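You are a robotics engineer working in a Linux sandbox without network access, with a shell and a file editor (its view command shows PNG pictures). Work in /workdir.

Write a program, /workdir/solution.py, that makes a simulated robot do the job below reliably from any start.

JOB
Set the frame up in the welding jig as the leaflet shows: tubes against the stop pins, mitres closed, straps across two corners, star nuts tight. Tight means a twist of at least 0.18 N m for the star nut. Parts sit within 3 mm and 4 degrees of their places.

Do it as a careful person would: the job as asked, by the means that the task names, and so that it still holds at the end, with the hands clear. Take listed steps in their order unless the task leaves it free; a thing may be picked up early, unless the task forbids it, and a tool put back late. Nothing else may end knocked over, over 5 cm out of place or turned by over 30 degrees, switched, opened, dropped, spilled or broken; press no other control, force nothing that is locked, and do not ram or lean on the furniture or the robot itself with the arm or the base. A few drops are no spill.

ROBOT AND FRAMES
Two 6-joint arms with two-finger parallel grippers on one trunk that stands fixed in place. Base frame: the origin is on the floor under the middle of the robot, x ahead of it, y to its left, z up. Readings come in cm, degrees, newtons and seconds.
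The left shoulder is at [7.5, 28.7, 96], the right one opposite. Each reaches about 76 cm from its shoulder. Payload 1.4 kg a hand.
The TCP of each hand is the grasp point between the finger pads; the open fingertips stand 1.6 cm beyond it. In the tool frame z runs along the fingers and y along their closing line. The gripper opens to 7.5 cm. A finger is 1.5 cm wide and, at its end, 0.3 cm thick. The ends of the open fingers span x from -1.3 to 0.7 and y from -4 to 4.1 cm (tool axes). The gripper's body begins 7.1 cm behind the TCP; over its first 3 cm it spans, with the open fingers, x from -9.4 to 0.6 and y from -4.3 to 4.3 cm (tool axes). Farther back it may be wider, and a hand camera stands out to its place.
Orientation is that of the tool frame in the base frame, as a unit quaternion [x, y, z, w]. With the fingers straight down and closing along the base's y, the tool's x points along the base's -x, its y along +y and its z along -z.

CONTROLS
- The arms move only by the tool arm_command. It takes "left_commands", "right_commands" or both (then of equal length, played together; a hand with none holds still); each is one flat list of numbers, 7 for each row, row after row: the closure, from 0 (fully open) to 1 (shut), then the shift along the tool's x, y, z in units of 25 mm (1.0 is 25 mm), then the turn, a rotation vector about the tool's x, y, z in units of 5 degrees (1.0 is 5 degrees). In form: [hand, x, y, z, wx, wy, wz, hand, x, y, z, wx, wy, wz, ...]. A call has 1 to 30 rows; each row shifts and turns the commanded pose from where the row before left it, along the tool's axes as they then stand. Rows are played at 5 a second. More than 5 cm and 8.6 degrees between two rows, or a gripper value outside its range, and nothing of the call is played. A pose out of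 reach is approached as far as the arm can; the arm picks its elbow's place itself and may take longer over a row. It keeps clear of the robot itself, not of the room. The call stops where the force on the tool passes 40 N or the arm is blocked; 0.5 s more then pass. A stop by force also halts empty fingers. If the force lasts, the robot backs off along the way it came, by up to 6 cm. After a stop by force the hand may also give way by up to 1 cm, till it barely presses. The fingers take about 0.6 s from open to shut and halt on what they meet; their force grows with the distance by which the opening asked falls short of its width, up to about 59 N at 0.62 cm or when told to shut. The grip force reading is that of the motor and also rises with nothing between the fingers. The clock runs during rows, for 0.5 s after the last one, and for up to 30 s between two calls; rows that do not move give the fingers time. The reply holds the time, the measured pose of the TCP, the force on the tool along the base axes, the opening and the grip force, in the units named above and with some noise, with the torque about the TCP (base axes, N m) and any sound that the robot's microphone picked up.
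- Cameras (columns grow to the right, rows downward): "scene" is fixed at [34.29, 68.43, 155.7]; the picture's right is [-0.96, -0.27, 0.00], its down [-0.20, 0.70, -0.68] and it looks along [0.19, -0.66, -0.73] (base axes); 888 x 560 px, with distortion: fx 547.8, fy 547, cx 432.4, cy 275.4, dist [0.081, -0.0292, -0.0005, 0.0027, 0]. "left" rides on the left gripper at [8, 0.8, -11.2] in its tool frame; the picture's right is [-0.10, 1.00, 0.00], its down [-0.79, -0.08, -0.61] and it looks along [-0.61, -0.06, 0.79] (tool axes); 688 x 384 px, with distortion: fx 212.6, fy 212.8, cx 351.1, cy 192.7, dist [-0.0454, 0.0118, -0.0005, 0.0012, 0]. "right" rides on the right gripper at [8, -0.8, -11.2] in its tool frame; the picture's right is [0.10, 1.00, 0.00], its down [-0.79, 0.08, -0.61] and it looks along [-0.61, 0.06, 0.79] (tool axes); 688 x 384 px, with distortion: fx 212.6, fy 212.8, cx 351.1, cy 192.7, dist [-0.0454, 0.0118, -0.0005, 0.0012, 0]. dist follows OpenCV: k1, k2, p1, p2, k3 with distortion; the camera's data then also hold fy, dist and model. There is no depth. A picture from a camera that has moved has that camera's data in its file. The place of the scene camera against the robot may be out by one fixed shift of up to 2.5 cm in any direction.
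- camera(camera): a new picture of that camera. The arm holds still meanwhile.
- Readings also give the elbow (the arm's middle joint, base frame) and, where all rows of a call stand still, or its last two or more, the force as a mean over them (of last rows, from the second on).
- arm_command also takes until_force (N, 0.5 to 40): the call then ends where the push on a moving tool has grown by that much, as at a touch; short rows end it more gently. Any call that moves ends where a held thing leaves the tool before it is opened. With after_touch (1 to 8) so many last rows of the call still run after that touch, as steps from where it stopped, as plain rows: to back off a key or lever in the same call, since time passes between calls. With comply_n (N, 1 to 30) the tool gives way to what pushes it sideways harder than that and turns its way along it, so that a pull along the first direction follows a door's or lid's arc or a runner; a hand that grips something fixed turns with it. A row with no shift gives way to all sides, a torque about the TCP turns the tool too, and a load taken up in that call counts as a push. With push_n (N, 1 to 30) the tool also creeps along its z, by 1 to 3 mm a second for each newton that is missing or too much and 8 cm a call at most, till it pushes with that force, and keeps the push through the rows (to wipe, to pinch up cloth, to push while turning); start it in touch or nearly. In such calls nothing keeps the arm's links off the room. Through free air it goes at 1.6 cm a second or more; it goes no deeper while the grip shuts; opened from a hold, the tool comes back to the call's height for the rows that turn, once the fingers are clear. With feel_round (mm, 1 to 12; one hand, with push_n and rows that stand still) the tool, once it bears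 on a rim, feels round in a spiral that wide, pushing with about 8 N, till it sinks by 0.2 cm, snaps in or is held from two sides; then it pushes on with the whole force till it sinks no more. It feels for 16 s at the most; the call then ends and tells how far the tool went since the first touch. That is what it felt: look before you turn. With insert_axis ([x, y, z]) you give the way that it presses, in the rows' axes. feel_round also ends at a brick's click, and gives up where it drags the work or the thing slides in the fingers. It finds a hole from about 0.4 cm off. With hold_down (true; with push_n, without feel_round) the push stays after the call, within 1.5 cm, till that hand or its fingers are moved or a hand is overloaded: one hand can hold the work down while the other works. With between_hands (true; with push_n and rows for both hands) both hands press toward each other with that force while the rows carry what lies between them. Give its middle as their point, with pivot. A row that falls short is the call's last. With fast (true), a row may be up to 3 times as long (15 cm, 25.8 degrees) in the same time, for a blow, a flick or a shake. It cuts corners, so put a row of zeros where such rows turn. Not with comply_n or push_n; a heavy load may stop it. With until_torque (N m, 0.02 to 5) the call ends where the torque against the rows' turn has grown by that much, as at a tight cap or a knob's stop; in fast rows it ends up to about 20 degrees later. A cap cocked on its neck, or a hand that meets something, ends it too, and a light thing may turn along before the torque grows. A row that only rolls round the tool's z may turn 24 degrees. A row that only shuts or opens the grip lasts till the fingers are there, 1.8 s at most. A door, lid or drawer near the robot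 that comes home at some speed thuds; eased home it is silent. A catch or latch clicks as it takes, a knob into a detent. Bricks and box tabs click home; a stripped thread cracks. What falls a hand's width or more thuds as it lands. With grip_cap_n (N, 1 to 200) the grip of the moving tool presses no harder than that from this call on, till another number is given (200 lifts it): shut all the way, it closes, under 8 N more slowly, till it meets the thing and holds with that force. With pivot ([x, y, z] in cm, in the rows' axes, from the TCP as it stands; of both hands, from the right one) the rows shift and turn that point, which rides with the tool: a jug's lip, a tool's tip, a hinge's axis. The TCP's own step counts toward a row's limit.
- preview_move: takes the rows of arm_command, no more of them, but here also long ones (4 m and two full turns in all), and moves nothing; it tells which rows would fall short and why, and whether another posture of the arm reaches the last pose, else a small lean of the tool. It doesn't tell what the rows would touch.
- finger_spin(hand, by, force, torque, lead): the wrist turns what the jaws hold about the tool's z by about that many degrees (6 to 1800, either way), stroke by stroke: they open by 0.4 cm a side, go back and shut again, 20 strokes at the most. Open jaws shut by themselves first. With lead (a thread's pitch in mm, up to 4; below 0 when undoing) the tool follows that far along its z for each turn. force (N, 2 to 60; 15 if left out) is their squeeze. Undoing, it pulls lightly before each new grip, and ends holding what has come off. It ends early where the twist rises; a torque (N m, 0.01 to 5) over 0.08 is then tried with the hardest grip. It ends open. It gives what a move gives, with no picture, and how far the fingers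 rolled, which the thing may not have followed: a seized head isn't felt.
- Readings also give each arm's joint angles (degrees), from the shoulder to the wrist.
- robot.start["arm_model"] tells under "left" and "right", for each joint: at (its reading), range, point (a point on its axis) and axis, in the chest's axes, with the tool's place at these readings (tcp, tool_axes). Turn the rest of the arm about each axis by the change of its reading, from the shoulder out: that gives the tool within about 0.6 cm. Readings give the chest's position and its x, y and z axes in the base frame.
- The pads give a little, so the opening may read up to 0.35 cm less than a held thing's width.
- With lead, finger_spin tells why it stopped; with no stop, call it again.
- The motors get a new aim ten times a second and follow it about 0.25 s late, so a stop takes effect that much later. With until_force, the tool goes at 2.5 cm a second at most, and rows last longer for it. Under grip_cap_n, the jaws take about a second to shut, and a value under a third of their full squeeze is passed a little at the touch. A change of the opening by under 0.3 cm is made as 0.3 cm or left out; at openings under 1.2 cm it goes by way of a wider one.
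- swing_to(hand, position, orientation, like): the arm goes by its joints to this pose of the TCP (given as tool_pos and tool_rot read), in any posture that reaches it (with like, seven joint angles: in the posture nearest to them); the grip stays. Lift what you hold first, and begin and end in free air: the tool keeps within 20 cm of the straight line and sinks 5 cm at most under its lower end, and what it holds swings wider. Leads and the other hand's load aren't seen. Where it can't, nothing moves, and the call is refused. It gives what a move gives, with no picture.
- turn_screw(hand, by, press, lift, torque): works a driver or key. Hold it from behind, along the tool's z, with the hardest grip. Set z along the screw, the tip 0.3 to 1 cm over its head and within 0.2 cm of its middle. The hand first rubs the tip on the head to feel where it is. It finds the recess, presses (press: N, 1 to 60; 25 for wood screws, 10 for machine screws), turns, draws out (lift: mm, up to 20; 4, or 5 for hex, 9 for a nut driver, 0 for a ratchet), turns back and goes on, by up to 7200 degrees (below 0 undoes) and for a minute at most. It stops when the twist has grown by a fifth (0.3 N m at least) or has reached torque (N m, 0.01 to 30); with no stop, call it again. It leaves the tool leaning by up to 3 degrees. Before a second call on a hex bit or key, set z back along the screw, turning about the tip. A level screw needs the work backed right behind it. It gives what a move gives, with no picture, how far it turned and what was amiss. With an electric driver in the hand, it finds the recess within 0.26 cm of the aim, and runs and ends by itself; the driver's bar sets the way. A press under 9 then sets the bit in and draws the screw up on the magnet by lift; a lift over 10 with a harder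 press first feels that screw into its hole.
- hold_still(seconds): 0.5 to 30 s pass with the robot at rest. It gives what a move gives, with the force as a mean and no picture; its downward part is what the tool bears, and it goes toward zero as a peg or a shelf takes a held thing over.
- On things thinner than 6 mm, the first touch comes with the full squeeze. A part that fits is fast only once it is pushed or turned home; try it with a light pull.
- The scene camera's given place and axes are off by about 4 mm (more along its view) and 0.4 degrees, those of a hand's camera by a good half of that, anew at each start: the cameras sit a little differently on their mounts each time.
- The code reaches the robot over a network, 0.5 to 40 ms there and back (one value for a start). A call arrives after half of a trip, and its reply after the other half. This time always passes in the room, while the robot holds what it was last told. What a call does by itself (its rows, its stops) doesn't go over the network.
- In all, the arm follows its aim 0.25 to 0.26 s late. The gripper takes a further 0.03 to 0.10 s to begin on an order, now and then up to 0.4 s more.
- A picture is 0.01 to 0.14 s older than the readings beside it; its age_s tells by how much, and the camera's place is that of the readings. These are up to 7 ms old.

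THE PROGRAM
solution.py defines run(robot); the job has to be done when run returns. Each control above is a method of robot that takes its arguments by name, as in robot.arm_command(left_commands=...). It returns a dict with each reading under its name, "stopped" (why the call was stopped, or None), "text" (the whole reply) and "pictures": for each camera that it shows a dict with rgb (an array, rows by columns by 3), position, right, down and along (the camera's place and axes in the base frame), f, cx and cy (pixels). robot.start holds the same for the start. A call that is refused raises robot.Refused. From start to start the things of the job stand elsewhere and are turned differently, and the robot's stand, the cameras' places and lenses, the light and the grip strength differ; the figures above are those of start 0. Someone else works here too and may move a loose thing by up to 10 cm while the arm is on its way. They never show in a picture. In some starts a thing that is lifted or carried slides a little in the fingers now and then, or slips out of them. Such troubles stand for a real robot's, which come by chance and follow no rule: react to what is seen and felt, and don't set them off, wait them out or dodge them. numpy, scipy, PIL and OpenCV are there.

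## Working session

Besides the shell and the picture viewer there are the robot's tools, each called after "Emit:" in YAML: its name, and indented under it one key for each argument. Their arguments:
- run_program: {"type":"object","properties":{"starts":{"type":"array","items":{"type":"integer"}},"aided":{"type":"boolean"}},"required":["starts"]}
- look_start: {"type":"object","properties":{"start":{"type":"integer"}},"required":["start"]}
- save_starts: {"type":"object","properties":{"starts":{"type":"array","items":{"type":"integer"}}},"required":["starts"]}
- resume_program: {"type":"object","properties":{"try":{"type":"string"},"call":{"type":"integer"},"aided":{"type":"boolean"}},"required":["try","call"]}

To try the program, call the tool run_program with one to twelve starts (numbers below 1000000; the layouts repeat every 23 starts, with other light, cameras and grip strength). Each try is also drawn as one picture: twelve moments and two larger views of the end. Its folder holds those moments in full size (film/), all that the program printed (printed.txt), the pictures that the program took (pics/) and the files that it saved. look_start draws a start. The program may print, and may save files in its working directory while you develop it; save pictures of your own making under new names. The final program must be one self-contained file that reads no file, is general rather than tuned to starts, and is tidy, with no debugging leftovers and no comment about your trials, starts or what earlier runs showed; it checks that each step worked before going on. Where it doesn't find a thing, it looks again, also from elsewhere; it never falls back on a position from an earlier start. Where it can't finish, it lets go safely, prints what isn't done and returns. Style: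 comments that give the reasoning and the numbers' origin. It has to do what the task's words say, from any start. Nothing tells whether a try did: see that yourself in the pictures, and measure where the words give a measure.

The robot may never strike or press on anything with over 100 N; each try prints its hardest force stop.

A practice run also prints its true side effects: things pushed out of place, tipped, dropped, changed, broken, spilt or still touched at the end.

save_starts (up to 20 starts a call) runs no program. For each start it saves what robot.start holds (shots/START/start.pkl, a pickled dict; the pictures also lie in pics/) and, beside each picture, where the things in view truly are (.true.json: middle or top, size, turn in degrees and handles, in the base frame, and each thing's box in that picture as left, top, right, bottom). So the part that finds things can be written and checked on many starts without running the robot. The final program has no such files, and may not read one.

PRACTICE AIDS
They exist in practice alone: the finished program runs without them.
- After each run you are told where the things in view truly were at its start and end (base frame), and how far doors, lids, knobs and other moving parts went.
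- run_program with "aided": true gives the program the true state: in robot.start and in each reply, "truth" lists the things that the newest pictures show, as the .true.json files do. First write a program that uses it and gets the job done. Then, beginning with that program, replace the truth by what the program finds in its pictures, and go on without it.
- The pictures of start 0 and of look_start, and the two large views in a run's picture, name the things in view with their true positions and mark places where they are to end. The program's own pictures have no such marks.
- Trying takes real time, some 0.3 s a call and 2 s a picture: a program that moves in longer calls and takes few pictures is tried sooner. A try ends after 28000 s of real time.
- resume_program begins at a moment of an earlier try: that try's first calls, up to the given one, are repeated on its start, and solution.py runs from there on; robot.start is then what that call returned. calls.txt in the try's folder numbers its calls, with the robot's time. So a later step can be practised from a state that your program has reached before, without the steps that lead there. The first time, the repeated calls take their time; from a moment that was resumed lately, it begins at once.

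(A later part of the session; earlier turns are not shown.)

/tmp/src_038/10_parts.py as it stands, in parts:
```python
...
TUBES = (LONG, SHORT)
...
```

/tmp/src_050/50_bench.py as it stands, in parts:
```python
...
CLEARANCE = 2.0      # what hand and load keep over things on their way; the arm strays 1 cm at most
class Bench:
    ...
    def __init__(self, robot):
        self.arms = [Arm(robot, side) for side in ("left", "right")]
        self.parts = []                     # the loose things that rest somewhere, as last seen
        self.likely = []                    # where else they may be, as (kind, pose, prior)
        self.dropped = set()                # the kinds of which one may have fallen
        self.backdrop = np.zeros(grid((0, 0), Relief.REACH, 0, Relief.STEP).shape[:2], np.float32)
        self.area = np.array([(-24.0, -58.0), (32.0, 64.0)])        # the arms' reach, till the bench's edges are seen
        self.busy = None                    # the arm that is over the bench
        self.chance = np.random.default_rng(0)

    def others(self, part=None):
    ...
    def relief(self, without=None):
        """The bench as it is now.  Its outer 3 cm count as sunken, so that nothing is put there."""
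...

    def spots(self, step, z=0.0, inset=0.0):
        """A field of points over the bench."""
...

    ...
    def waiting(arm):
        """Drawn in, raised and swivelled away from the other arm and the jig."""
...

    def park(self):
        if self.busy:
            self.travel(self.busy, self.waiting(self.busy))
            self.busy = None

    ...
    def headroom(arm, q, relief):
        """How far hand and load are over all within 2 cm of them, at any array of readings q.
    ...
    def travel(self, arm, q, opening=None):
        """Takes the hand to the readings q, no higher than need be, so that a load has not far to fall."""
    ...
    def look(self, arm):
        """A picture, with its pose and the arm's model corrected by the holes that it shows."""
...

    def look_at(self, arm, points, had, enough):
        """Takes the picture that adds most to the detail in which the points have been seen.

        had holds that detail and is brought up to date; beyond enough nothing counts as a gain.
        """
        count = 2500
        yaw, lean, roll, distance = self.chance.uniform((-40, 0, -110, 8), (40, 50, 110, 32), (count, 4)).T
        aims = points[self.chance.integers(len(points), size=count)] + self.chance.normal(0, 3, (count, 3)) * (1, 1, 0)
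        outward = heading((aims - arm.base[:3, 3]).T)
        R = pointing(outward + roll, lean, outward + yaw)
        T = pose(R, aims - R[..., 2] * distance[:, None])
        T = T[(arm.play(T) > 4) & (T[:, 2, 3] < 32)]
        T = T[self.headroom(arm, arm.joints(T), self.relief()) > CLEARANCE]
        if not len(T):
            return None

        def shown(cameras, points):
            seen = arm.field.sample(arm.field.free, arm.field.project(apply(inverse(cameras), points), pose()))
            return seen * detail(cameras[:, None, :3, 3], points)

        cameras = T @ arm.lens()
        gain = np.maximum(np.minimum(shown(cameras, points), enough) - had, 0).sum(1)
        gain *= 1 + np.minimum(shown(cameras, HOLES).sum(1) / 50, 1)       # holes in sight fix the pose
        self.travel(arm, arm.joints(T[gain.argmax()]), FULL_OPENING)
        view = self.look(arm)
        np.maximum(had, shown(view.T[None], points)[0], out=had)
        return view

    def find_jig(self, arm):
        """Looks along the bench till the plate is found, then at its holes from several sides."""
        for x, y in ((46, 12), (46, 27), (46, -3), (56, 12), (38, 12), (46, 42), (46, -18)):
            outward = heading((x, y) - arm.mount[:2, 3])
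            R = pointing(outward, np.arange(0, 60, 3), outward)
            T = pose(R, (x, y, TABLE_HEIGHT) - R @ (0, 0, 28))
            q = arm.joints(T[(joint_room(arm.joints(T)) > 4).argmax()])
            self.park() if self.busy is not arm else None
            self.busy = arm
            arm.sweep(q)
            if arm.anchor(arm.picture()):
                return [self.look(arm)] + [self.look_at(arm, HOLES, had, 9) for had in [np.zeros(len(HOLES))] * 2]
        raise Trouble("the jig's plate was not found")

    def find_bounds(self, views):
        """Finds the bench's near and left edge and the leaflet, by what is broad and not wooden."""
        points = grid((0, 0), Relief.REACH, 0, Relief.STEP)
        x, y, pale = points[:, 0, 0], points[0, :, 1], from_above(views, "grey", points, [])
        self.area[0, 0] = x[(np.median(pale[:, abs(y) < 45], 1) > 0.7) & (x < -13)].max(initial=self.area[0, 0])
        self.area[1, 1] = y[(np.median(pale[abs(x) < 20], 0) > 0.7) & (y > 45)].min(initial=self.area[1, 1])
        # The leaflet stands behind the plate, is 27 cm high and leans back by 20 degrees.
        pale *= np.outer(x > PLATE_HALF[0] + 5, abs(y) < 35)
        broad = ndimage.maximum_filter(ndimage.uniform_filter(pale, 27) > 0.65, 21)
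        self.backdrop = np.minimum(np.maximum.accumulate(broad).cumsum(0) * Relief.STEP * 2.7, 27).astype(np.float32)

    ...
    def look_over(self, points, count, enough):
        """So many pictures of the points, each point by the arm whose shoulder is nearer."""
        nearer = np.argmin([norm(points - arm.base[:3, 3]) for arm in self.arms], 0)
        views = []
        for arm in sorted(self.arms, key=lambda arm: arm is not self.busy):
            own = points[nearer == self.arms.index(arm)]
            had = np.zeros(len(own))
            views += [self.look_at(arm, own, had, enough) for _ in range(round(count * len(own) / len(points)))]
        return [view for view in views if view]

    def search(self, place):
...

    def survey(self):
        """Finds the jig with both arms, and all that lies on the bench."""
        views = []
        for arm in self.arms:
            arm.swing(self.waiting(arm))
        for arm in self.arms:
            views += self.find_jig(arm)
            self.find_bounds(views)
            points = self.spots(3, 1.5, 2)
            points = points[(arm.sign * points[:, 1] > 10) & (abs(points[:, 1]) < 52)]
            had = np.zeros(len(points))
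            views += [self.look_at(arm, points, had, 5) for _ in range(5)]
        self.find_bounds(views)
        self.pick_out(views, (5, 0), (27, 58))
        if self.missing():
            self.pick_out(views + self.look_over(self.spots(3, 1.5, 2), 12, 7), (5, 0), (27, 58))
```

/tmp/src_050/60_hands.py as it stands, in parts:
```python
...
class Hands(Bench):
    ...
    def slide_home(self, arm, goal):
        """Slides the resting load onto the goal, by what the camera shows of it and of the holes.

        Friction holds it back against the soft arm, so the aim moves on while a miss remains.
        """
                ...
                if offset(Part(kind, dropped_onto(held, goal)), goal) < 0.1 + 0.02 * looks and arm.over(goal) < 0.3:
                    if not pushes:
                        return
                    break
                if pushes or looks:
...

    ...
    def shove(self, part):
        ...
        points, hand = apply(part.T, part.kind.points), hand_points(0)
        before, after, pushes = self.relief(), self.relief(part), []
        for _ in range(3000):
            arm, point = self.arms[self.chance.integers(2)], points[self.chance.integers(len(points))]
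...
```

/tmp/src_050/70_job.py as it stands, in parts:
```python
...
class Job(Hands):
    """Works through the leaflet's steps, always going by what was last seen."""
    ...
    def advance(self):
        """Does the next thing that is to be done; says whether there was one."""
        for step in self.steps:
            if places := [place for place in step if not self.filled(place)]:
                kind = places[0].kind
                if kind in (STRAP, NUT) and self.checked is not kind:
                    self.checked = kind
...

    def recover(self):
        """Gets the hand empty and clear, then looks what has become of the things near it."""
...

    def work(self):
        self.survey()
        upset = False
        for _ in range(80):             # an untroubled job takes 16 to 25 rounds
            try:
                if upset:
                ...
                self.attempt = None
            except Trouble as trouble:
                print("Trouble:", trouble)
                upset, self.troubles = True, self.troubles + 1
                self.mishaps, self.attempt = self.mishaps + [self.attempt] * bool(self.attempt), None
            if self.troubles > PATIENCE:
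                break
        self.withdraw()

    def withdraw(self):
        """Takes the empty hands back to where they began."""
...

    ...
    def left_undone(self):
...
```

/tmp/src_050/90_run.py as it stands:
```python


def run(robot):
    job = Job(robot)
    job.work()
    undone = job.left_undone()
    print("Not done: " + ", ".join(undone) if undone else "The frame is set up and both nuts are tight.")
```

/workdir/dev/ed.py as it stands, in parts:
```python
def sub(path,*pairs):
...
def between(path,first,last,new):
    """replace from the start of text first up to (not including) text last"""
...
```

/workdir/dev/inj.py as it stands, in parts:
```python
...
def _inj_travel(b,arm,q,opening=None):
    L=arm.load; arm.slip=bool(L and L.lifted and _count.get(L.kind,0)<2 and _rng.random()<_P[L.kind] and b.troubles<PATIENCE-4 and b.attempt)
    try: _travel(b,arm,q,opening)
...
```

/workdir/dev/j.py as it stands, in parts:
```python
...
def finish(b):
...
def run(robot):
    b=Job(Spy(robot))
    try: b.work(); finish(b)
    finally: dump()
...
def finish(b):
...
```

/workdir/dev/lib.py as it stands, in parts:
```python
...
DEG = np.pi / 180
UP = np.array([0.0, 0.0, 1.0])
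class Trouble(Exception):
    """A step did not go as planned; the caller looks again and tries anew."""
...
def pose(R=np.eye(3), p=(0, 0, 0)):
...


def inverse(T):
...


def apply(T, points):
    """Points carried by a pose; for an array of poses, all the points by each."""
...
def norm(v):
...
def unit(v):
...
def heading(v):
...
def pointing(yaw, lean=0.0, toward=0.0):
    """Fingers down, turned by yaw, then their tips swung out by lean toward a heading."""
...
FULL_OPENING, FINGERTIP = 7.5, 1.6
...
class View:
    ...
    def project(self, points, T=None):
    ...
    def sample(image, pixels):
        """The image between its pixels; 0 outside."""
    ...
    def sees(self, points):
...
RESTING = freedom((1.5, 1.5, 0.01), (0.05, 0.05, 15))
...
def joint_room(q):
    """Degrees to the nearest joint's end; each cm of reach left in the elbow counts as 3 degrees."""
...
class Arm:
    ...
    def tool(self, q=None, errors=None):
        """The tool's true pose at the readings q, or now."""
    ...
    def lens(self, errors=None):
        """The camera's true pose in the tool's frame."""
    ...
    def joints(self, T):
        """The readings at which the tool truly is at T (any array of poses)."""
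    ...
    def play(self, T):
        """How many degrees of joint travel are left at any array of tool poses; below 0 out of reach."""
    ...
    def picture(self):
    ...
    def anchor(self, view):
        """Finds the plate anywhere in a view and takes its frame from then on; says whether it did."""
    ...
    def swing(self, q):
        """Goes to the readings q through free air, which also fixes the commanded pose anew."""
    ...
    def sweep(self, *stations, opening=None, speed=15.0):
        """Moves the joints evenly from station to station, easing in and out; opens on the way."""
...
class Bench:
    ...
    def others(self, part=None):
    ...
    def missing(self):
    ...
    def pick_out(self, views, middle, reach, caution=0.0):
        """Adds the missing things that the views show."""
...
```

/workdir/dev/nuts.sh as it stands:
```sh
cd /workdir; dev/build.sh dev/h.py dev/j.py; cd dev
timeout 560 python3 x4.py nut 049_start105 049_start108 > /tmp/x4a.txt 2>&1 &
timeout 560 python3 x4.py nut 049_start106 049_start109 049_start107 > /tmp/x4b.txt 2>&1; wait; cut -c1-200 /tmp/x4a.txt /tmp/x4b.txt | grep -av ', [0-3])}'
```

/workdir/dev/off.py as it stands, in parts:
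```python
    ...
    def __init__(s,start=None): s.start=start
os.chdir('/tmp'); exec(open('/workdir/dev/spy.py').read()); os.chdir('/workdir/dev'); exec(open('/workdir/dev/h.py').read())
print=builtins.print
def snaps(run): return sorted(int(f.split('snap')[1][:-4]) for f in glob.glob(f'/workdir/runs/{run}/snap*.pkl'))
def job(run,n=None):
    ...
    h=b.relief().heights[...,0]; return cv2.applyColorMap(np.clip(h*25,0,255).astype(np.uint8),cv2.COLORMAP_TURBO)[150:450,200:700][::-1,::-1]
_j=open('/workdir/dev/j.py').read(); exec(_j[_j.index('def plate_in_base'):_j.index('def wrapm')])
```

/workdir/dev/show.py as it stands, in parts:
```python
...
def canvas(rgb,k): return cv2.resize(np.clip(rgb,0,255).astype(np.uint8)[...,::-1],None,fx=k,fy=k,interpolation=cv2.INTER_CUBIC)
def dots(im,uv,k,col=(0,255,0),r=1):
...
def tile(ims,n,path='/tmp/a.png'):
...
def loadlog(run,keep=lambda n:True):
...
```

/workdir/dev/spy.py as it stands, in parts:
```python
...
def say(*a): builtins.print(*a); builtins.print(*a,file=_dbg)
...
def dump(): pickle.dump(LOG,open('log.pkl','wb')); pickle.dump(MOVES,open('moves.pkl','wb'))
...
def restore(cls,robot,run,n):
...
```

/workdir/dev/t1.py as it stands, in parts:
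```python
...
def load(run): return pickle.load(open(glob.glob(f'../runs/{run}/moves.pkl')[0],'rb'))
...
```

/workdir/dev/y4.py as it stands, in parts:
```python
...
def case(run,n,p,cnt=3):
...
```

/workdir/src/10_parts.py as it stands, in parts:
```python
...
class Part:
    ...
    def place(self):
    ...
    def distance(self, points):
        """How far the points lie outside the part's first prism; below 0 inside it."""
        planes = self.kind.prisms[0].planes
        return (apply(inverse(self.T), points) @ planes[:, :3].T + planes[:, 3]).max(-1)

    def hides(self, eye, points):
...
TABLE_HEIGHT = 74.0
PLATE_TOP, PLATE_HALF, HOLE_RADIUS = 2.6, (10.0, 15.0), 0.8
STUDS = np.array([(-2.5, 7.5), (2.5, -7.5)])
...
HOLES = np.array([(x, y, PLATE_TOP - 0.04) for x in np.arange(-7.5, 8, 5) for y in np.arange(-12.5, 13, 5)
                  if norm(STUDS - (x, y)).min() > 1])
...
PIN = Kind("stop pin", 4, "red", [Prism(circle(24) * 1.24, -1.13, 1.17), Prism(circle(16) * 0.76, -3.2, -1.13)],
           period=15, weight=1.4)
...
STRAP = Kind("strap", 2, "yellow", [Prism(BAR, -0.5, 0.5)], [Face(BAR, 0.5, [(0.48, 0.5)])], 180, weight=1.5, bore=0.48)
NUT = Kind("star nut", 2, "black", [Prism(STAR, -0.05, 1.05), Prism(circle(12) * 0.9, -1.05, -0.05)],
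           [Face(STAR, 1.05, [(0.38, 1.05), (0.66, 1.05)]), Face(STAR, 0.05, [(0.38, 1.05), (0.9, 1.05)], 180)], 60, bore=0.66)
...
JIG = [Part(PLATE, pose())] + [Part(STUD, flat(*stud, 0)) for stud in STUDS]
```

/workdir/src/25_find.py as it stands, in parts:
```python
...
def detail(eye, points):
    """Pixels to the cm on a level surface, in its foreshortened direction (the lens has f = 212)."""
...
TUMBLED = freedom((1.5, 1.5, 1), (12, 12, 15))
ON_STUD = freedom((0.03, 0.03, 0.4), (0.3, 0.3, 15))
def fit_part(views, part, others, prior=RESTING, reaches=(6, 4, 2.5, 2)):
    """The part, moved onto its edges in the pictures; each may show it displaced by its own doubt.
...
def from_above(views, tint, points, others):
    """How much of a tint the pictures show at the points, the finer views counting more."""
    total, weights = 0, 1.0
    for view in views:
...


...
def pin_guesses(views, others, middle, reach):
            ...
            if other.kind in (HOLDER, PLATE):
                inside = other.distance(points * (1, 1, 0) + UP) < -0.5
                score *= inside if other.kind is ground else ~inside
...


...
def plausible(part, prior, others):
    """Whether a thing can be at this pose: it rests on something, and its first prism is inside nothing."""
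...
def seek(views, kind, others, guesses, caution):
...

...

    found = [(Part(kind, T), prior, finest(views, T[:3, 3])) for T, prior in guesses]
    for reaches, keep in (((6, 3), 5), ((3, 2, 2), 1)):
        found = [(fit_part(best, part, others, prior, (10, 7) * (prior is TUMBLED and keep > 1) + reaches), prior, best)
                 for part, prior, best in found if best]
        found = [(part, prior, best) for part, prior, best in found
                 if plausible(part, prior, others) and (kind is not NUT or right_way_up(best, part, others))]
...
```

```bash
cd /workdir/dev; cat > /tmp/e.py <<'E'
import sys; sys.path.insert(0,'/workdir/dev')
from ed import *
sub('10_parts.py','''        """How far the points lie outside the part's first prism; below 0 inside it."""
        planes = self.kind.prisms[0].planes
        return (apply(inverse(self.T), points) @ planes[:, :3].T + planes[:, 3]).max(-1)
''','''        """How far the points lie outside the part; below 0 inside it."""
        points = apply(inverse(self.T), points)
        return np.min([(points @ prism.planes[:, :3].T + prism.planes[:, 3]).max(-1) for prism in self.kind.prisms], 0)
''')
sub('60_hands.py','''        if not pushes:
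            raise Trouble(f"no finger''','''        if not pushes:
            self.parts.remove(part)     # it may have been mistaken, so it is sought anew
            raise Trouble(f"no finger''')
E
python3 /tmp/e.py; bash nuts.sh; ls *.py | tr '\n' ' ' | head -c 300; grep -l "pick_out" *.py | tr '\n' ' '
```

```text
105 439 1 ok star nut [-11.9 -32.7   1.5] 0.66/129 tilt 45 vs 47 4s
105 456 1 missing star nut {(-12.0, -33.0, 2.0, 45, 6)} 7s
105 470 1 missing star nut {(-12.0, -33.0, 2.0, 45, 6)} 6s
049_start105 ok, phantom, missed [1, 0, 2]
108 648 1 missing star nut {(2.0, -32.0, 1.0, 180, 8)} 6s
108 654 2 missing star nut {(2.0, -32.0, 1.0, 180, 8)} 8s
108 666 1 missing star nut {(2.0, -32.0, 1.0, 180, 5)} 2s
108 699 1 ok star nut [  1.6 -31.7   1.6] 0.67/93 tilt 180 vs 175 2s
108 710 1 ok star nut [  1.7 -31.6   1.3] 0.73/183 tilt 180 vs 171 5s
108 721 1 ok star nut [  1.4 -31.3   1.7] 0.79/123 tilt 180 vs 171 4s
049_start108 ok, phantom, missed [3, 0, 3]
106 553 1 missing star nut {(-11.0, 8.0, 2.0, 90, 4)} 5s
106 567 1 ok star nut [-11.    8.    2.1] 0.60/104 tilt 90 vs 89 5s
106 580 1 ok star nut [-11.1   7.9   1.9] 0.56/100 tilt 90 vs 92 5s
106 593 1 missing star nut {(-11.0, 8.0, 2.0, 90, 5)} 4s
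106 649 1 missing star nut {(-11.0, 8.0, 2.0, 90, 5)} 6s
106 664 1 missing star nut {(-11.0, 8.0, 2.0, 90, 7)} 4s
049_start106 ok, phantom, missed [2, 0, 4]
109 630 1 ok star nut [  1.5 -20.    1.8] 0.70/120 tilt 45 vs 48 5s
109 645 1 missing star nut {(2.0, -20.0, 2.0, 45, 4)} 3s
109 657 1 ok star nut [  1.6 -19.9   1.6] 0.69/126 tilt 45 vs 44 3s
109 714 1 ok star nut [  1.6 -20.    1.5] 0.72/127 tilt 45 vs 45 3s
049_start109 ok, phantom, missed [3, 0, 1]
107 571 1 PHANTOM star nut [  0.4 -35.1   1.1] 0.64/120  5s
049_start107 ok, phantom, missed [0, 1, 0]
a1.py a10.py a2.py a3.py a4.py a5.py a6.py a7.py a8.py a9.py b1.py b2.py b3.py b4.py base0.py c1.py c2.py c3.py c4.py e1.py e2.py e3.py e4.py e5.py e6.py e7.py e8.py e9.py ed.py f1.py f2.py g1.py g2.py g3.py g4.py g5.py h.py inj.py j.py jr.py k1.py k2.py k3.py k4.py k5.py kin0.py lib.py m.py n1.py nh.py j.py k4.py lib.py q7.py x4.py 
```

```bash
cd /workdir/dev; cat > /tmp/e.py <<'E'
import sys; sys.path.insert(0,'/workdir/dev')
from ed import *
between('25_find.py','def plausible(','    sunk = part.kind','''def plausible(part, prior, others):
    """Whether a thing can be at this pose: it rests on something, and its first prism is inside nothing."""
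    def apart(points, things):
        return np.min([other.distance(apply(part.T, points)) for other in things], initial=9)

    body = part.kind.prisms[0]
    # The middle of the thinnest part lies 5 mm deep; a stud may pass through it.
    if apart(body.points, others) < -0.4 or apart([body.corners.mean(0)], others[len(JIG):]) < 0.33:
        return False
    propped, lowest = apart(part.kind.points, others) < 0.5, apply(part.T, part.kind.points)[:, 2].min()
    if lowest < -0.5 or lowest > 0.5 and not propped and prior is not ON_STUD:
        return False
    if prior is TUMBLED:            # it has to be clearly aslant; a slight slant needs something to lean on
        level = abs(part.T[2, 1:3]).max() if part.kind in TUBES else abs(part.T[2, 2])
        return level < np.cos((3 if propped else 20) * DEG)
''')
E
python3 /tmp/e.py; cat > y7.py <<'E'
# replay surveys
from off import *
import sys,time,lib
lib.print=lambda *a:None
for run in sys.argv[1:]:
    n=snaps(run)[0]; b=job(run,n); old=b.parts; b.parts=[]; views=loadlog(run,lambda x:x<=n); t=time.process_time()
    b.pick_out(views[:16],(5,0),(27,58)); s=''
    for p in b.parts:
        d=min(norm(q.place-p.place) for q in old if q.kind is p.kind)
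        if d>.15: s+=f' DIFF {p.kind.name} {d:.1f}'
    print(run,len(views),[k.name for k in b.missing()],[(round(float(p.fit),2),p.seen) for p in b.parts if p.kind is NUT],[round(float(p.fit),2) for p in old if p.kind is NUT],s,f'{time.process_time()-t:.0f}s',flush=True)
E
bash nuts.sh | grep -a 108;  ls ../runs | grep -a '^04[5-9]' > /tmp/rl; (python3 y7.py $(sed -n 'p;n' /tmp/rl) > /tmp/a.txt &  python3 y7.py $(sed -n 'n;p' /tmp/rl) > /tmp/b.txt; wait); cat /tmp/a.txt /tmp/b.txt
```

```text
108 648 1 missing star nut {(2.0, -32.0, 1.0, 180, 8)} 6s
108 654 2 missing star nut {(2.0, -32.0, 1.0, 180, 8)} 8s
108 666 1 missing star nut {(2.0, -32.0, 1.0, 180, 5)} 2s
108 699 1 ok star nut [  1.8 -31.8   1.4] 0.57/103 tilt 180 vs 156 2s
108 710 1 ok star nut [  1.4 -31.6   1.5] 0.55/181 tilt 180 vs 156 5s
108 721 1 PHANTOM star nut [  0.9 -31.2   1.6] 0.57/104 tilt 180 vs 124 4s
049_start108 ok, phantom, missed [2, 1, 3]Traceback (most recent call last):
  File "/workdir/dev/y7.py", line 7, in <module>
    b.pick_out(views[:16],(5,0),(27,58)); s=''
    ~~~~~~~~~~^^^^^^^^^^^^^^^^^^^^^^^^^^
  File "/workdir/dev/lib.py", line 1533, in pick_out
    flat_guesses(views, kind, others, middle, reach, kind in self.dropped))
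    ~~~~~~~~~~~~^^^^^^^^^^^^^^^^^^^^^^^^^^^^^^^^^^^^^^^^^^^^^^^^^^^^^^^^^^
  File "/workdir/dev/lib.py", line 791, in flat_guesses
    for T in flat_spots(views, kind, others, middle, reach, support):
             ~~~~~~~~~~^^^^^^^^^^^^^^^^^^^^^^^^^^^^^^^^^^^^^^^^^^^^^
  File "/workdir/dev/lib.py", line 762, in flat_spots
    shown, yaws = from_above(views, kind.tint, points, others), np.arange(0, kind.period, 3)
                  ~~~~~~~~~~^^^^^^^^^^^^^^^^^^^^^^^^^^^^^^^^^^
  File "/workdir/dev/lib.py", line 734, in from_above
    return (total / weights).astype(np.float32)
           ^^^^^^^^^^^^^^^^^^^^^^^^
AttributeError: 'float' object has no attribute 'astype'
Traceback (most recent call last):
  File "/workdir/dev/y7.py", line 7, in <module>
    b.pick_out(views[:16],(5,0),(27,58)); s=''
    ~~~~~~~~~~^^^^^^^^^^^^^^^^^^^^^^^^^^
  File "/workdir/dev/lib.py", line 1533, in pick_out
    flat_guesses(views, kind, others, middle, reach, kind in self.dropped))
    ~~~~~~~~~~~~^^^^^^^^^^^^^^^^^^^^^^^^^^^^^^^^^^^^^^^^^^^^^^^^^^^^^^^^^^
  File "/workdir/dev/lib.py", line 791, in flat_guesses
    for T in flat_spots(views, kind, others, middle, reach, support):
             ~~~~~~~~~~^^^^^^^^^^^^^^^^^^^^^^^^^^^^^^^^^^^^^^^^^^^^^
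  File "/workdir/dev/lib.py", line 762, in flat_spots
    shown, yaws = from_above(views, kind.tint, points, others), np.arange(0, kind.period, 3)
                  ~~~~~~~~~~^^^^^^^^^^^^^^^^^^^^^^^^^^^^^^^^^^
  File "/workdir/dev/lib.py", line 734, in from_above
    return (total / weights).astype(np.float32)
           ^^^^^^^^^^^^^^^^^^^^^^^^
AttributeError: 'float' object has no attribute 'astype'
```

```bash
cd /workdir/dev; cat > /tmp/e.py <<'E'
import sys; sys.path.insert(0,'/workdir/dev')
from ed import *
sub('25_find.py','    total, weights = 0, 1.0','    total, weights = np.zeros(points.shape[:-1]), 1.0',
'''    for reaches, keep in (((6, 3), 5), ((3, 2, 2), 1)):
        found = [(fit_part(best, part, others, prior, (10, 7) * (prior is TUMBLED and keep > 1) + reaches), prior, best)
                 for part, prior, best in found if best]
''','''    for wide, reaches, keep in (((10, 7), (6, 3), 5), ((), (3, 2, 2), 1)):
        # The guesses for what has fallen over are rougher.
        found = [(fit_part(best, part, others, prior, wide * (prior is TUMBLED or part.T[2, 2] < 0) + reaches), prior, best)
                 for part, prior, best in found if best]
''')
sub('25_find.py','wide * (prior is TUMBLED or part.T[2, 2] < 0)','wide * bool(prior is TUMBLED or part.T[2, 2] < -0.9)')
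E
python3 /tmp/e.py; cd ..; dev/build.sh dev/h.py dev/j.py; cd dev; python3 x4.py nut 049_start108;  python3 - <<'E'
from y4 import *
case('049_start108',721,(1.9,-31.6,1.05)); case('049_start108',710,(1.9,-31.6,1.05)); case('049_start108',648,(1.9,-31.6,1.05))
E
ls ../runs/04[5-9]*/snap*.pkl | cut -d/ -f3 | uniq | tr '\n' ' '
```

```text
108 648 1 missing star nut {(2.0, -32.0, 1.0, 180, 8)} 6s
108 654 2 missing star nut {(2.0, -32.0, 1.0, 180, 8)} 8s
108 666 1 ok star nut [  1.9 -31.5   1.1] 0.62/56 tilt 180 vs 180 2s
108 699 1 ok star nut [  2.  -31.6   1.1] 0.58/87 tilt 180 vs 180 2s
108 710 1 ok star nut [  1.9 -31.6   1.1] 0.62/181 tilt 180 vs 180 5s
108 721 1 ok star nut [  1.9 -31.6   1.1] 0.61/123 tilt 180 vs 180 4s
049_start108 ok, phantom, missed [4, 0, 2]
049_start108 721 mid [ -9. -27.] guesses 342 details [0.0, 4.7, 4.0]
  spots [(0.2, -30.8, 1.0), (-0.5, -30.5, 2.4), (-1.5, -30.0, 3.6), (-3.5, -29.3, 5.6), (3.2, -11.0, 3.6)]
    0.69 0.62 94 [1.4, -31.3, 1.1] -0.39 T False True
    0.66 0.57 104 [1.1, -31.3, 1.4] -0.56 T False True
    0.66 0.56 104 [0.9, -31.2, 1.6] -0.55 T False True
    0.59 0.51 104 [0.2, -31.1, 1.8] 0.48 T True True
    0.53 0.5 100 [1.2, -31.1, 0.9] 0.64 T True True
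049_start108 710 mid [ -3. -33.] guesses 322 details [4.2, 4.9, 3.9]
  spots [(0.4, -31.3, 1.0), (-0.3, -31.5, 2.4), (-1.3, -31.8, 3.6), (2.7, -14.8, 5.6), (5.7, -14.3, 3.6)]
    0.79 0.73 185 [1.7, -31.6, 1.3] -0.99 T False True
    0.72 0.73 183 [1.7, -31.6, 1.3] -0.99 T False True
    0.67 0.56 179 [1.4, -31.5, 1.5] -0.9 T True True
    0.65 0.69 181 [1.6, -31.5, 1.5] -0.99 T True True
    0.4 0.35 187 [0.5, -31.6, 1.0] -1.0 R True True
049_start108 648 mid [  3. -26.] guesses 304 details [6.8, 0.0, 8.3]
  spots [(1.5, -31.6, 1.0), (1.0, -31.9, 2.4), (8.0, -13.4, 2.4), (3.5, -11.9, 5.6), (-7.5, -13.4, 3.6)]
    0.65 0.62 118 [1.5, -31.6, 2.0] -1.0 T False True
    0.64 0.63 118 [1.5, -31.6, 2.1] -1.0 T False True
    0.6 0.49 120 [1.8, -31.6, 1.1] -1.0 R True True
    0.57 0.46 123 [1.2, -32.0, 1.9] -0.5 T True True
    0.57 0.46 123 [1.2, -32.0, 1.9] -0.5 T True True
045_start100 046_start99 047_start100 048_start101 048_start102 048_start103 048_start114 048_start116 048_start121 048_start122 048_start123 049_start104 049_start105 049_start106 049_start107 049_start108 049_start109 
```

```bash
cd /workdir/dev; ls ../runs | grep -a '^04[89]' > /tmp/rl; (python3 y7.py $(sed -n 'p;n' /tmp/rl) > /tmp/a.txt &  python3 y7.py $(sed -n 'n;p' /tmp/rl) > /tmp/b.txt; wait); cat /tmp/a.txt /tmp/b.txt
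```

```text
048_start101 16 [] [(0.6, 240), (0.6, 232)] [0.61, 0.6]  13s
048_start103 16 ['strap'] [(0.59, 240), (0.54, 237)] [0.59, 0.54]  13s
048_start116 16 ['strap'] [(0.62, 240), (0.56, 240)] [0.62, 0.57]  14s
048_start122 16 ['strap'] [(0.64, 240), (0.62, 202)] [0.64, 0.58]  13s
049_start104 16 [] [(0.62, 240), (0.55, 240)] [0.62, 0.55]  13s
049_start106 16 [] [(0.66, 240), (0.57, 197)] [0.67, 0.59]  12s
049_start108 16 [] [(0.53, 240), (0.54, 227)] [0.53, 0.54]  13s
048_start102 16 [] [(0.57, 240), (0.56, 227)] [0.57, 0.56]  13s
048_start114 16 [] [(0.55, 237), (0.5, 234)] [0.54, 0.49]  13s
048_start121 16 [] [(0.65, 237), (0.61, 208)] [0.65, 0.61]  13s
048_start123 16 ['strap'] [(0.66, 240), (0.6, 240)] [0.66, 0.6]  13s
049_start105 16 [] [(0.63, 180), (0.64, 240)] [0.63, 0.64]  13s
049_start107 16 ['strap'] [(0.67, 240), (0.59, 223)] [0.67, 0.57]  14s
049_start109 16 ['strap'] [(0.6, 240), (0.59, 192)] [0.6, 0.59]  12s
```

```bash
cd /workdir/dev; python3 - <<'E'
from off import *
for run in ('048_start103','048_start116','049_start107'):
    n=snaps(run)[0]; b=job(run,n); views=loadlog(run,lambda x:x<=n)
    for p in b.parts:
        if p.kind is STRAP:
            o=b.others(p); body=p.kind.prisms[0]
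            print(run,p.place,p.fit,plausible(p,RESTING,o),[(q.kind.name,round(float(q.distance(apply(p.T,body.points)).min()),2)) for q in o if q.distance(apply(p.T,body.points)).min()<1])
E
```

```text
048_start103 [ -0.12 -25.54   0.49] 0.9139506511693044 True []
048_start103 [-10.93 -17.32   0.5 ] 0.8542809897825614 False [('plate', -0.54)]
048_start116 [-11.86 -18.03   0.5 ] 0.8884635613035522 False [('plate', -0.8)]
048_start116 [ -5.05 -26.03   0.5 ] 0.8828497492706013 True []
049_start107 [ -1.25 -27.65   0.49] 0.8903639142097268 True []
049_start107 [-11.07 -18.24   0.49] 0.871120660686274 False [('plate', -0.99)]
```

```bash
cd /workdir; python3 - <<'E'
import json,glob
f=sorted(glob.glob('shots/1/pics/*scene*.true.json'))[0]
d=json.load(open(f)); d=d if isinstance(d,list) else d.get('things',d)
for t in d:
    if 'jig' in str(t.get('name')) or 'plate' in str(t.get('name')): print(t)
E
grep -n "PLATE\b" src/*.py | cut -c1-170
```

```text
src/10_parts.py:143:PLATE = Kind("plate", 1, "grey", [Prism(rounded(2 * PLATE_HALF[0], 2 * PLATE_HALF[1], 0.3), 0, PLATE_TOP)])
src/10_parts.py:148:JIG = [Part(PLATE, pose())] + [Part(STUD, flat(*stud, 0)) for stud in STUDS]
src/25_find.py:184:            if other.kind is PLATE and points[0, 0, 2] < PLATE_TOP:     # it hides what is lower
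src/25_find.py:186:            elif other.kind is not PLATE and other.kind.tint == tint:   # what is known must not be found again
src/25_find.py:263:                             (PLATE, PLATE_TOP + 1.2, upright + fallen), (PLATE, PLATE_TOP + 3.2, upright)):
src/25_find.py:268:            if other.kind in (HOLDER, PLATE):
```

```bash
cd /workdir; python3 - <<'E'
import json,glob
f=sorted(glob.glob('shots/1/pics/*scene*.true.json'))[0]
d=json.load(open(f)); d=d if isinstance(d,list) else d.get('things',d)
print([t.get('name') for t in d]); print(d[0])
E
cd dev; python3 - <<'E'
from off import *
run='049_start107'; n=snaps(run)[0]; views=loadlog(run,lambda x:x<=n)
edge=np.array([(-10,0,1.3),(0,-15,1.3),(0,15,1.3)]); ims=[]
for p,nrm in zip(edge,((-1,0,0),(0,-1,0),(0,1,0))):
    vs=sorted((v for v in views if v.sees(p[None])[0]),key=lambda v:-(unit(v.T[:3,3]-p)@nrm)/norm(v.T[:3,3]-p))[:2]
    for v in vs:
        im=canvas(v.rgb*1.4,5); al=np.cross(nrm,UP)
        for z in (0,1,1.6,2.6): dots(im,v.project(np.array([(*(p+s*al)[:2],z) for s in (-3,0,3)])),5,(0,255,0),1.5)
        u=v.project(p[None])[0]*5; ims.append(cv2.getRectSubPix(im,(440,330),tuple(map(float,u))))
tile(ims,3)
E
```

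```text
['red stop pin', 'red stop pin', 'red stop pin', 'red stop pin', 'long mitred tube', 'long mitred tube', 'short mitred tube', 'short mitred tube', 'corner strap', 'corner strap', 'star nut', 'star nut', 'stop pin holder']
{'name': 'red stop pin', 'centre': [55.7, -13.8, 75.2], 'size': [2.5, 2.5, 4.4], 'yaw': -1.0, 'tilt': 90, 'foot_top_z': [73.5, 77.0], 'box': [483, 345, 497, 365]}
```

View /tmp/a.png

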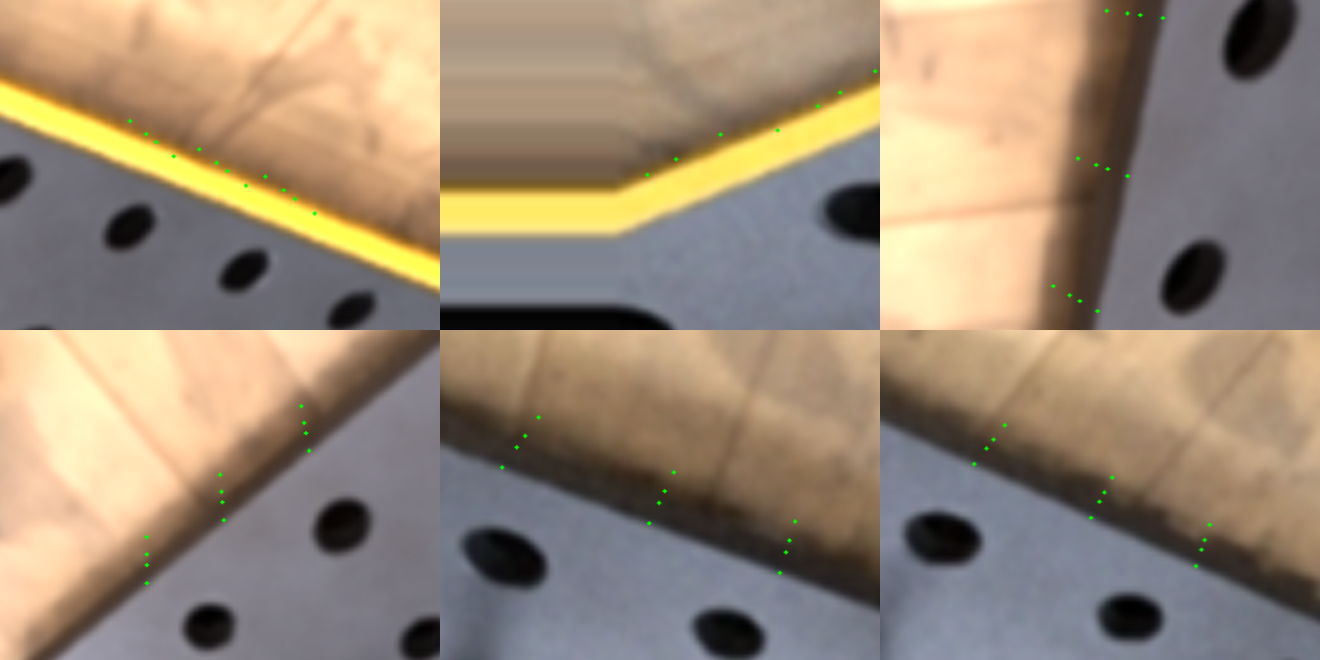

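```bash
cd /workdir/dev; cat > /tmp/e.py <<'E'
import sys; sys.path.insert(0,'/workdir/dev')
from ed import *
sub('10_parts.py','0.3), 0, PLATE_TOP)])','0.3), PLATE_UNDERSIDE, PLATE_TOP)])',
'PLATE_TOP, PLATE_HALF, HOLE_RADIUS = 2.6, (10.0, 15.0), 0.8','PLATE_UNDERSIDE, PLATE_TOP, PLATE_HALF, HOLE_RADIUS = 1.4, 2.6, (10.0, 15.0), 0.8')
sub('25_find.py','inside = other.distance(points * (1, 1, 0) + UP) < -0.5','inside = other.distance(points * (1, 1, 0) + (other.place[2] + other.kind.top - 0.6) * UP) < -0.5')
E
python3 /tmp/e.py; cd ..; dev/build.sh dev/h.py dev/j.py; cd dev; ls ../runs | grep -a '^04[89]' > /tmp/rl; (python3 y7.py $(sed -n 'p;n' /tmp/rl) > /tmp/a.txt &  python3 y7.py $(sed -n 'n;p' /tmp/rl) > /tmp/b.txt; wait); cat /tmp/a.txt /tmp/b.txt; bash nuts.sh | grep -a 'phantom\|PHAN'
```

```text
048_start101 16 [] [(0.6, 240), (0.6, 232)] [0.61, 0.6]  14s
048_start103 16 [] [(0.59, 240), (0.54, 237)] [0.59, 0.54]  13s
048_start116 16 [] [(0.62, 240), (0.56, 240)] [0.62, 0.57]  14s
048_start122 16 [] [(0.64, 240), (0.62, 202)] [0.64, 0.58]  13s
049_start104 16 [] [(0.62, 240), (0.55, 240)] [0.62, 0.55]  13s
049_start106 16 [] [(0.66, 240), (0.57, 197)] [0.67, 0.59]  13s
049_start108 16 [] [(0.53, 240), (0.54, 227)] [0.53, 0.54]  12s
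048_start102 16 [] [(0.57, 240), (0.56, 227)] [0.57, 0.56]  13s
048_start114 16 [] [(0.55, 237), (0.5, 234)] [0.54, 0.49]  14s
048_start121 16 [] [(0.65, 237), (0.61, 208)] [0.65, 0.61]  13s
048_start123 16 [] [(0.66, 240), (0.6, 240)] [0.66, 0.6]  14s
049_start105 16 [] [(0.63, 180), (0.64, 240)] [0.63, 0.64]  14s
049_start107 16 [] [(0.67, 240), (0.59, 223)] [0.67, 0.57]  14s
049_start109 16 [] [(0.6, 240), (0.59, 192)] [0.6, 0.59]  12s
105 584 1 PHANTOM star nut [10.   9.6  1. ] 0.60/53 tilt 0 vs 180 6s
049_start105 ok, phantom, missed [1, 1, 2]
049_start108 ok, phantom, missed [4, 0, 2]
049_start106 ok, phantom, missed [2, 0, 4]
049_start109 ok, phantom, missed [3, 0, 1]
107 571 1 PHANTOM star nut [  0.4 -35.1   1.1] 0.64/120  5s
049_start107 ok, phantom, missed [0, 1, 0]
```

```bash
cd /workdir/dev; cat > /tmp/e.py <<'E'
import sys; sys.path.insert(0,'/workdir/dev')
from ed import *
sub('25_find.py','''    """Whether a thing can be at this pose: it rests on something, and its first prism is inside nothing."""
''','''    """Whether a thing can be at this pose: it rests on something and is inside nothing."""
''','''    body = part.kind.prisms[0]
    # The middle of the thinnest part lies 5 mm deep; a stud may pass through it.
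    if apart(body.points, others) < -0.4 or apart([body.corners.mean(0)], others[len(JIG):]) < 0.33:
''','''    # The middle of the thinnest part lies 5 mm deep.  Shanks go into holes, and studs through things.
    body = part.kind.prisms[0]
    solid = body.points if part.kind is PIN or prior is ON_STUD else part.kind.points
    if apart(solid, others) < -0.4 or apart([body.corners.mean(0)], others[len(JIG):]) < 0.33:
''')
sub('60_hands.py','''        before, after, pushes = self.relief(), self.relief(part), []
''','''        if part.kind is PIN and part.T[2, 2] < -0.9:        # one that stands on its head is pushed over by its shank
            points = points[points[:, 2] > part.place[2] + 2] - 1.5 * UP
        before, after, pushes = self.relief(), self.relief(part), []
''')
between('50_bench.py','    def find_jig(','    def find_bounds','''    def find_jig(self, arm):
        """Looks along the bench, from the middle of the arms' reach outward, till the plate is found."""
        self.park()
        self.busy = arm
        for x, y in ((46, 12), (46, 27), (46, -3), (56, 12), (38, 12), (46, 42), (46, -18)):
            outward = heading((x, y) - arm.mount[:2, 3])
            R = pointing(outward, np.arange(0, 60, 3), outward)
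            q = arm.joints(pose(R, (x, y, TABLE_HEIGHT) - R @ (0, 0, 28)))
            arm.sweep(q[(joint_room(q) > 4).argmax()])
            if arm.anchor(arm.picture()):
                return
        raise Trouble("the jig's plate was not found")

''')
between('50_bench.py','    def survey(',None,'''    def survey(self):
        """Finds the jig with both arms, and all that lies on the bench."""
        views, self.busy = [], None
        for arm in self.arms:
            arm.swing(self.waiting(arm))
        for arm in self.arms:
            if arm.base is arm.mount:
                self.find_jig(arm)
                views.append(self.look(arm))
            # Holes that are seen from several sides settle the arm's model; then comes its half of the bench.
            views += self.look_at(arm, HOLES, 2, 9)
            self.find_bounds(views)
            points = self.spots(3, 1.5, 2)
            views += self.look_at(arm, points[(arm.sign * points[:, 1] > 10) & (abs(points[:, 1]) < 52)], 5, 5)
        self.find_bounds(views)
        self.pick_out(views, (5, 0), (27, 58))
        if self.missing():
            self.pick_out(views + self.look_over(self.spots(3, 1.5, 2), 12, 7), (5, 0), (27, 58))
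        self.surveyed = True
''')
between('50_bench.py','    def look_at(','    def find_jig','''    def viewpoints(self, arm, points):
        """Tool poses, drawn at random, that point at some of the points from free air."""
        count = 2500
        yaw, lean, roll, distance = self.chance.uniform((-40, 0, -110, 8), (40, 50, 110, 32), (count, 4)).T
        aims = points[self.chance.integers(len(points), size=count)] + self.chance.normal(0, 3, (count, 3)) * (1, 1, 0)
        outward = heading((aims - arm.base[:3, 3]).T)
        R = pointing(outward + roll, lean, outward + yaw)
        T = pose(R, aims - R[..., 2] * distance[:, None])
        T = T[(arm.play(T) > 4) & (T[:, 2, 3] < 32)]
        return T[self.headroom(arm, arm.joints(T), self.relief()) > CLEARANCE]

    def look_at(self, arm, points, count, enough):
        """So many pictures, each of which adds most to the detail in which the points have been seen, up to enough."""
        def shown(cameras, points):
            seen = arm.field.sample(arm.field.free, arm.field.project(apply(inverse(cameras), points), pose()))
            return seen * detail(cameras[:, None, :3, 3], points)

        views, had = [], np.zeros(len(points))
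        for _ in range(count):
            if len(T := self.viewpoints(arm, points)):
                cameras = T @ arm.lens()
                gain = np.maximum(np.minimum(shown(cameras, points), enough) - had, 0).sum(1)
                gain *= 1 + np.minimum(shown(cameras, HOLES).sum(1) / 50, 1)       # holes in sight fix the pose
                self.travel(arm, arm.joints(T[gain.argmax()]), FULL_OPENING)
                views.append(self.look(arm))
                had = np.maximum(had, shown(views[-1].T[None], points)[0])
        return views

''')
sub('50_bench.py','''            had = np.zeros(len(own))
            views += [self.look_at(arm, own, had, enough) for _ in range(round(count * len(own) / len(points)))]
        return [view for view in views if view]
''','''            views += self.look_at(arm, own, round(count * len(own) / len(points)), enough)
        return views
''','''        self.chance = np.random.default_rng(0)
''','''        self.surveyed = False
        self.chance = np.random.default_rng(0)
''')
sub('70_job.py','''        """Does the next thing that is to be done; says whether there was one."""
''','''        """Does the next thing that is to be done; says whether there was one."""
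        if not self.surveyed:
            self.survey()
            return True
''','''        if self.busy:
            place = self.busy.tool()[:3, 3]
''','''        if self.busy and self.surveyed:
            place = self.busy.tool()[:3, 3]
''','''        self.survey()
        upset = False
        for _ in range(80):             # an untroubled job takes 16 to 25 rounds
''','''        """Advances till all is done or patience is at an end, and recovers after each trouble."""
        upset = False
        for _ in range(80):             # twelve parts with up to four legs each, looks, tightening and second tries
''','''            except Trouble as trouble:
                print("Trouble:", trouble)
                upset,''','''            except (Trouble, ValueError) as trouble:        # a fit or a plan without a solution raises the latter
                print("Trouble:", trouble)
                upset,''','''                break
        self.withdraw()
''','''                break
''','''            except Trouble as trouble:
                print("Trouble:", trouble)

    def done''','''            except (Trouble, ValueError) as trouble:
                print("Trouble:", trouble)

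    def done''')
open('/workdir/src/90_run.py','w').write('''

def run(robot):
    job = Job(robot)
    try:
        job.work()
    finally:
        job.withdraw()
        undone = job.left_undone()
        print("Not done: " + ", ".join(undone) if undone else "The frame is set up and both nuts are tight.")
''')
sub('/workdir/dev/j.py','try: b.work(); finish(b)','try: b.work(); b.withdraw(); finish(b)')
E
python3 /tmp/e.py; cat jr.py; sed -i 's/_P={.*}; _count/_P={PIN:.1,LONG:0,SHORT:0,STRAP:0,NUT:.8}; _count/; s/_count.get(L.kind,0)<2/_count.get(L.kind,0)<(4 if L.kind is NUT else 1)/' inj.py; cd ..; dev/build.sh dev/h.py dev/j.py dev/inj.py
```

```text
def run(robot):
    b=restore(Job,robot,RUN,CALL); b.arms[0].robot.reply=robot.start; b.survey=(b.recover if RECOVER else lambda:None)
    try: b.work(); finish(b)
    finally: dump()
```

```bash
cd /workdir/dev; cat > jr.py <<'E'
def run(robot):
    b=restore(Job,robot,RUN,CALL); b.arms[0].robot.reply=robot.start; b.surveyed=True
    try:
        if RECOVER: b.recover()
        b.work(); b.withdraw(); finish(b)
    finally: dump()
E
cat > /tmp/e.py <<'E'
import sys; sys.path.insert(0,'/workdir/dev')
from ed import *
sub('70_job.py','''                upset, self.troubles = True''','''                isinstance(trouble, Trouble) or say("BUG", __import__("traceback").format_exc()[-600:])  #DBG
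                upset, self.troubles = True''')
E
python3 /tmp/e.py; cd ..; dev/build.sh dev/h.py dev/j.py dev/inj.py
```

```text
(no output)
```

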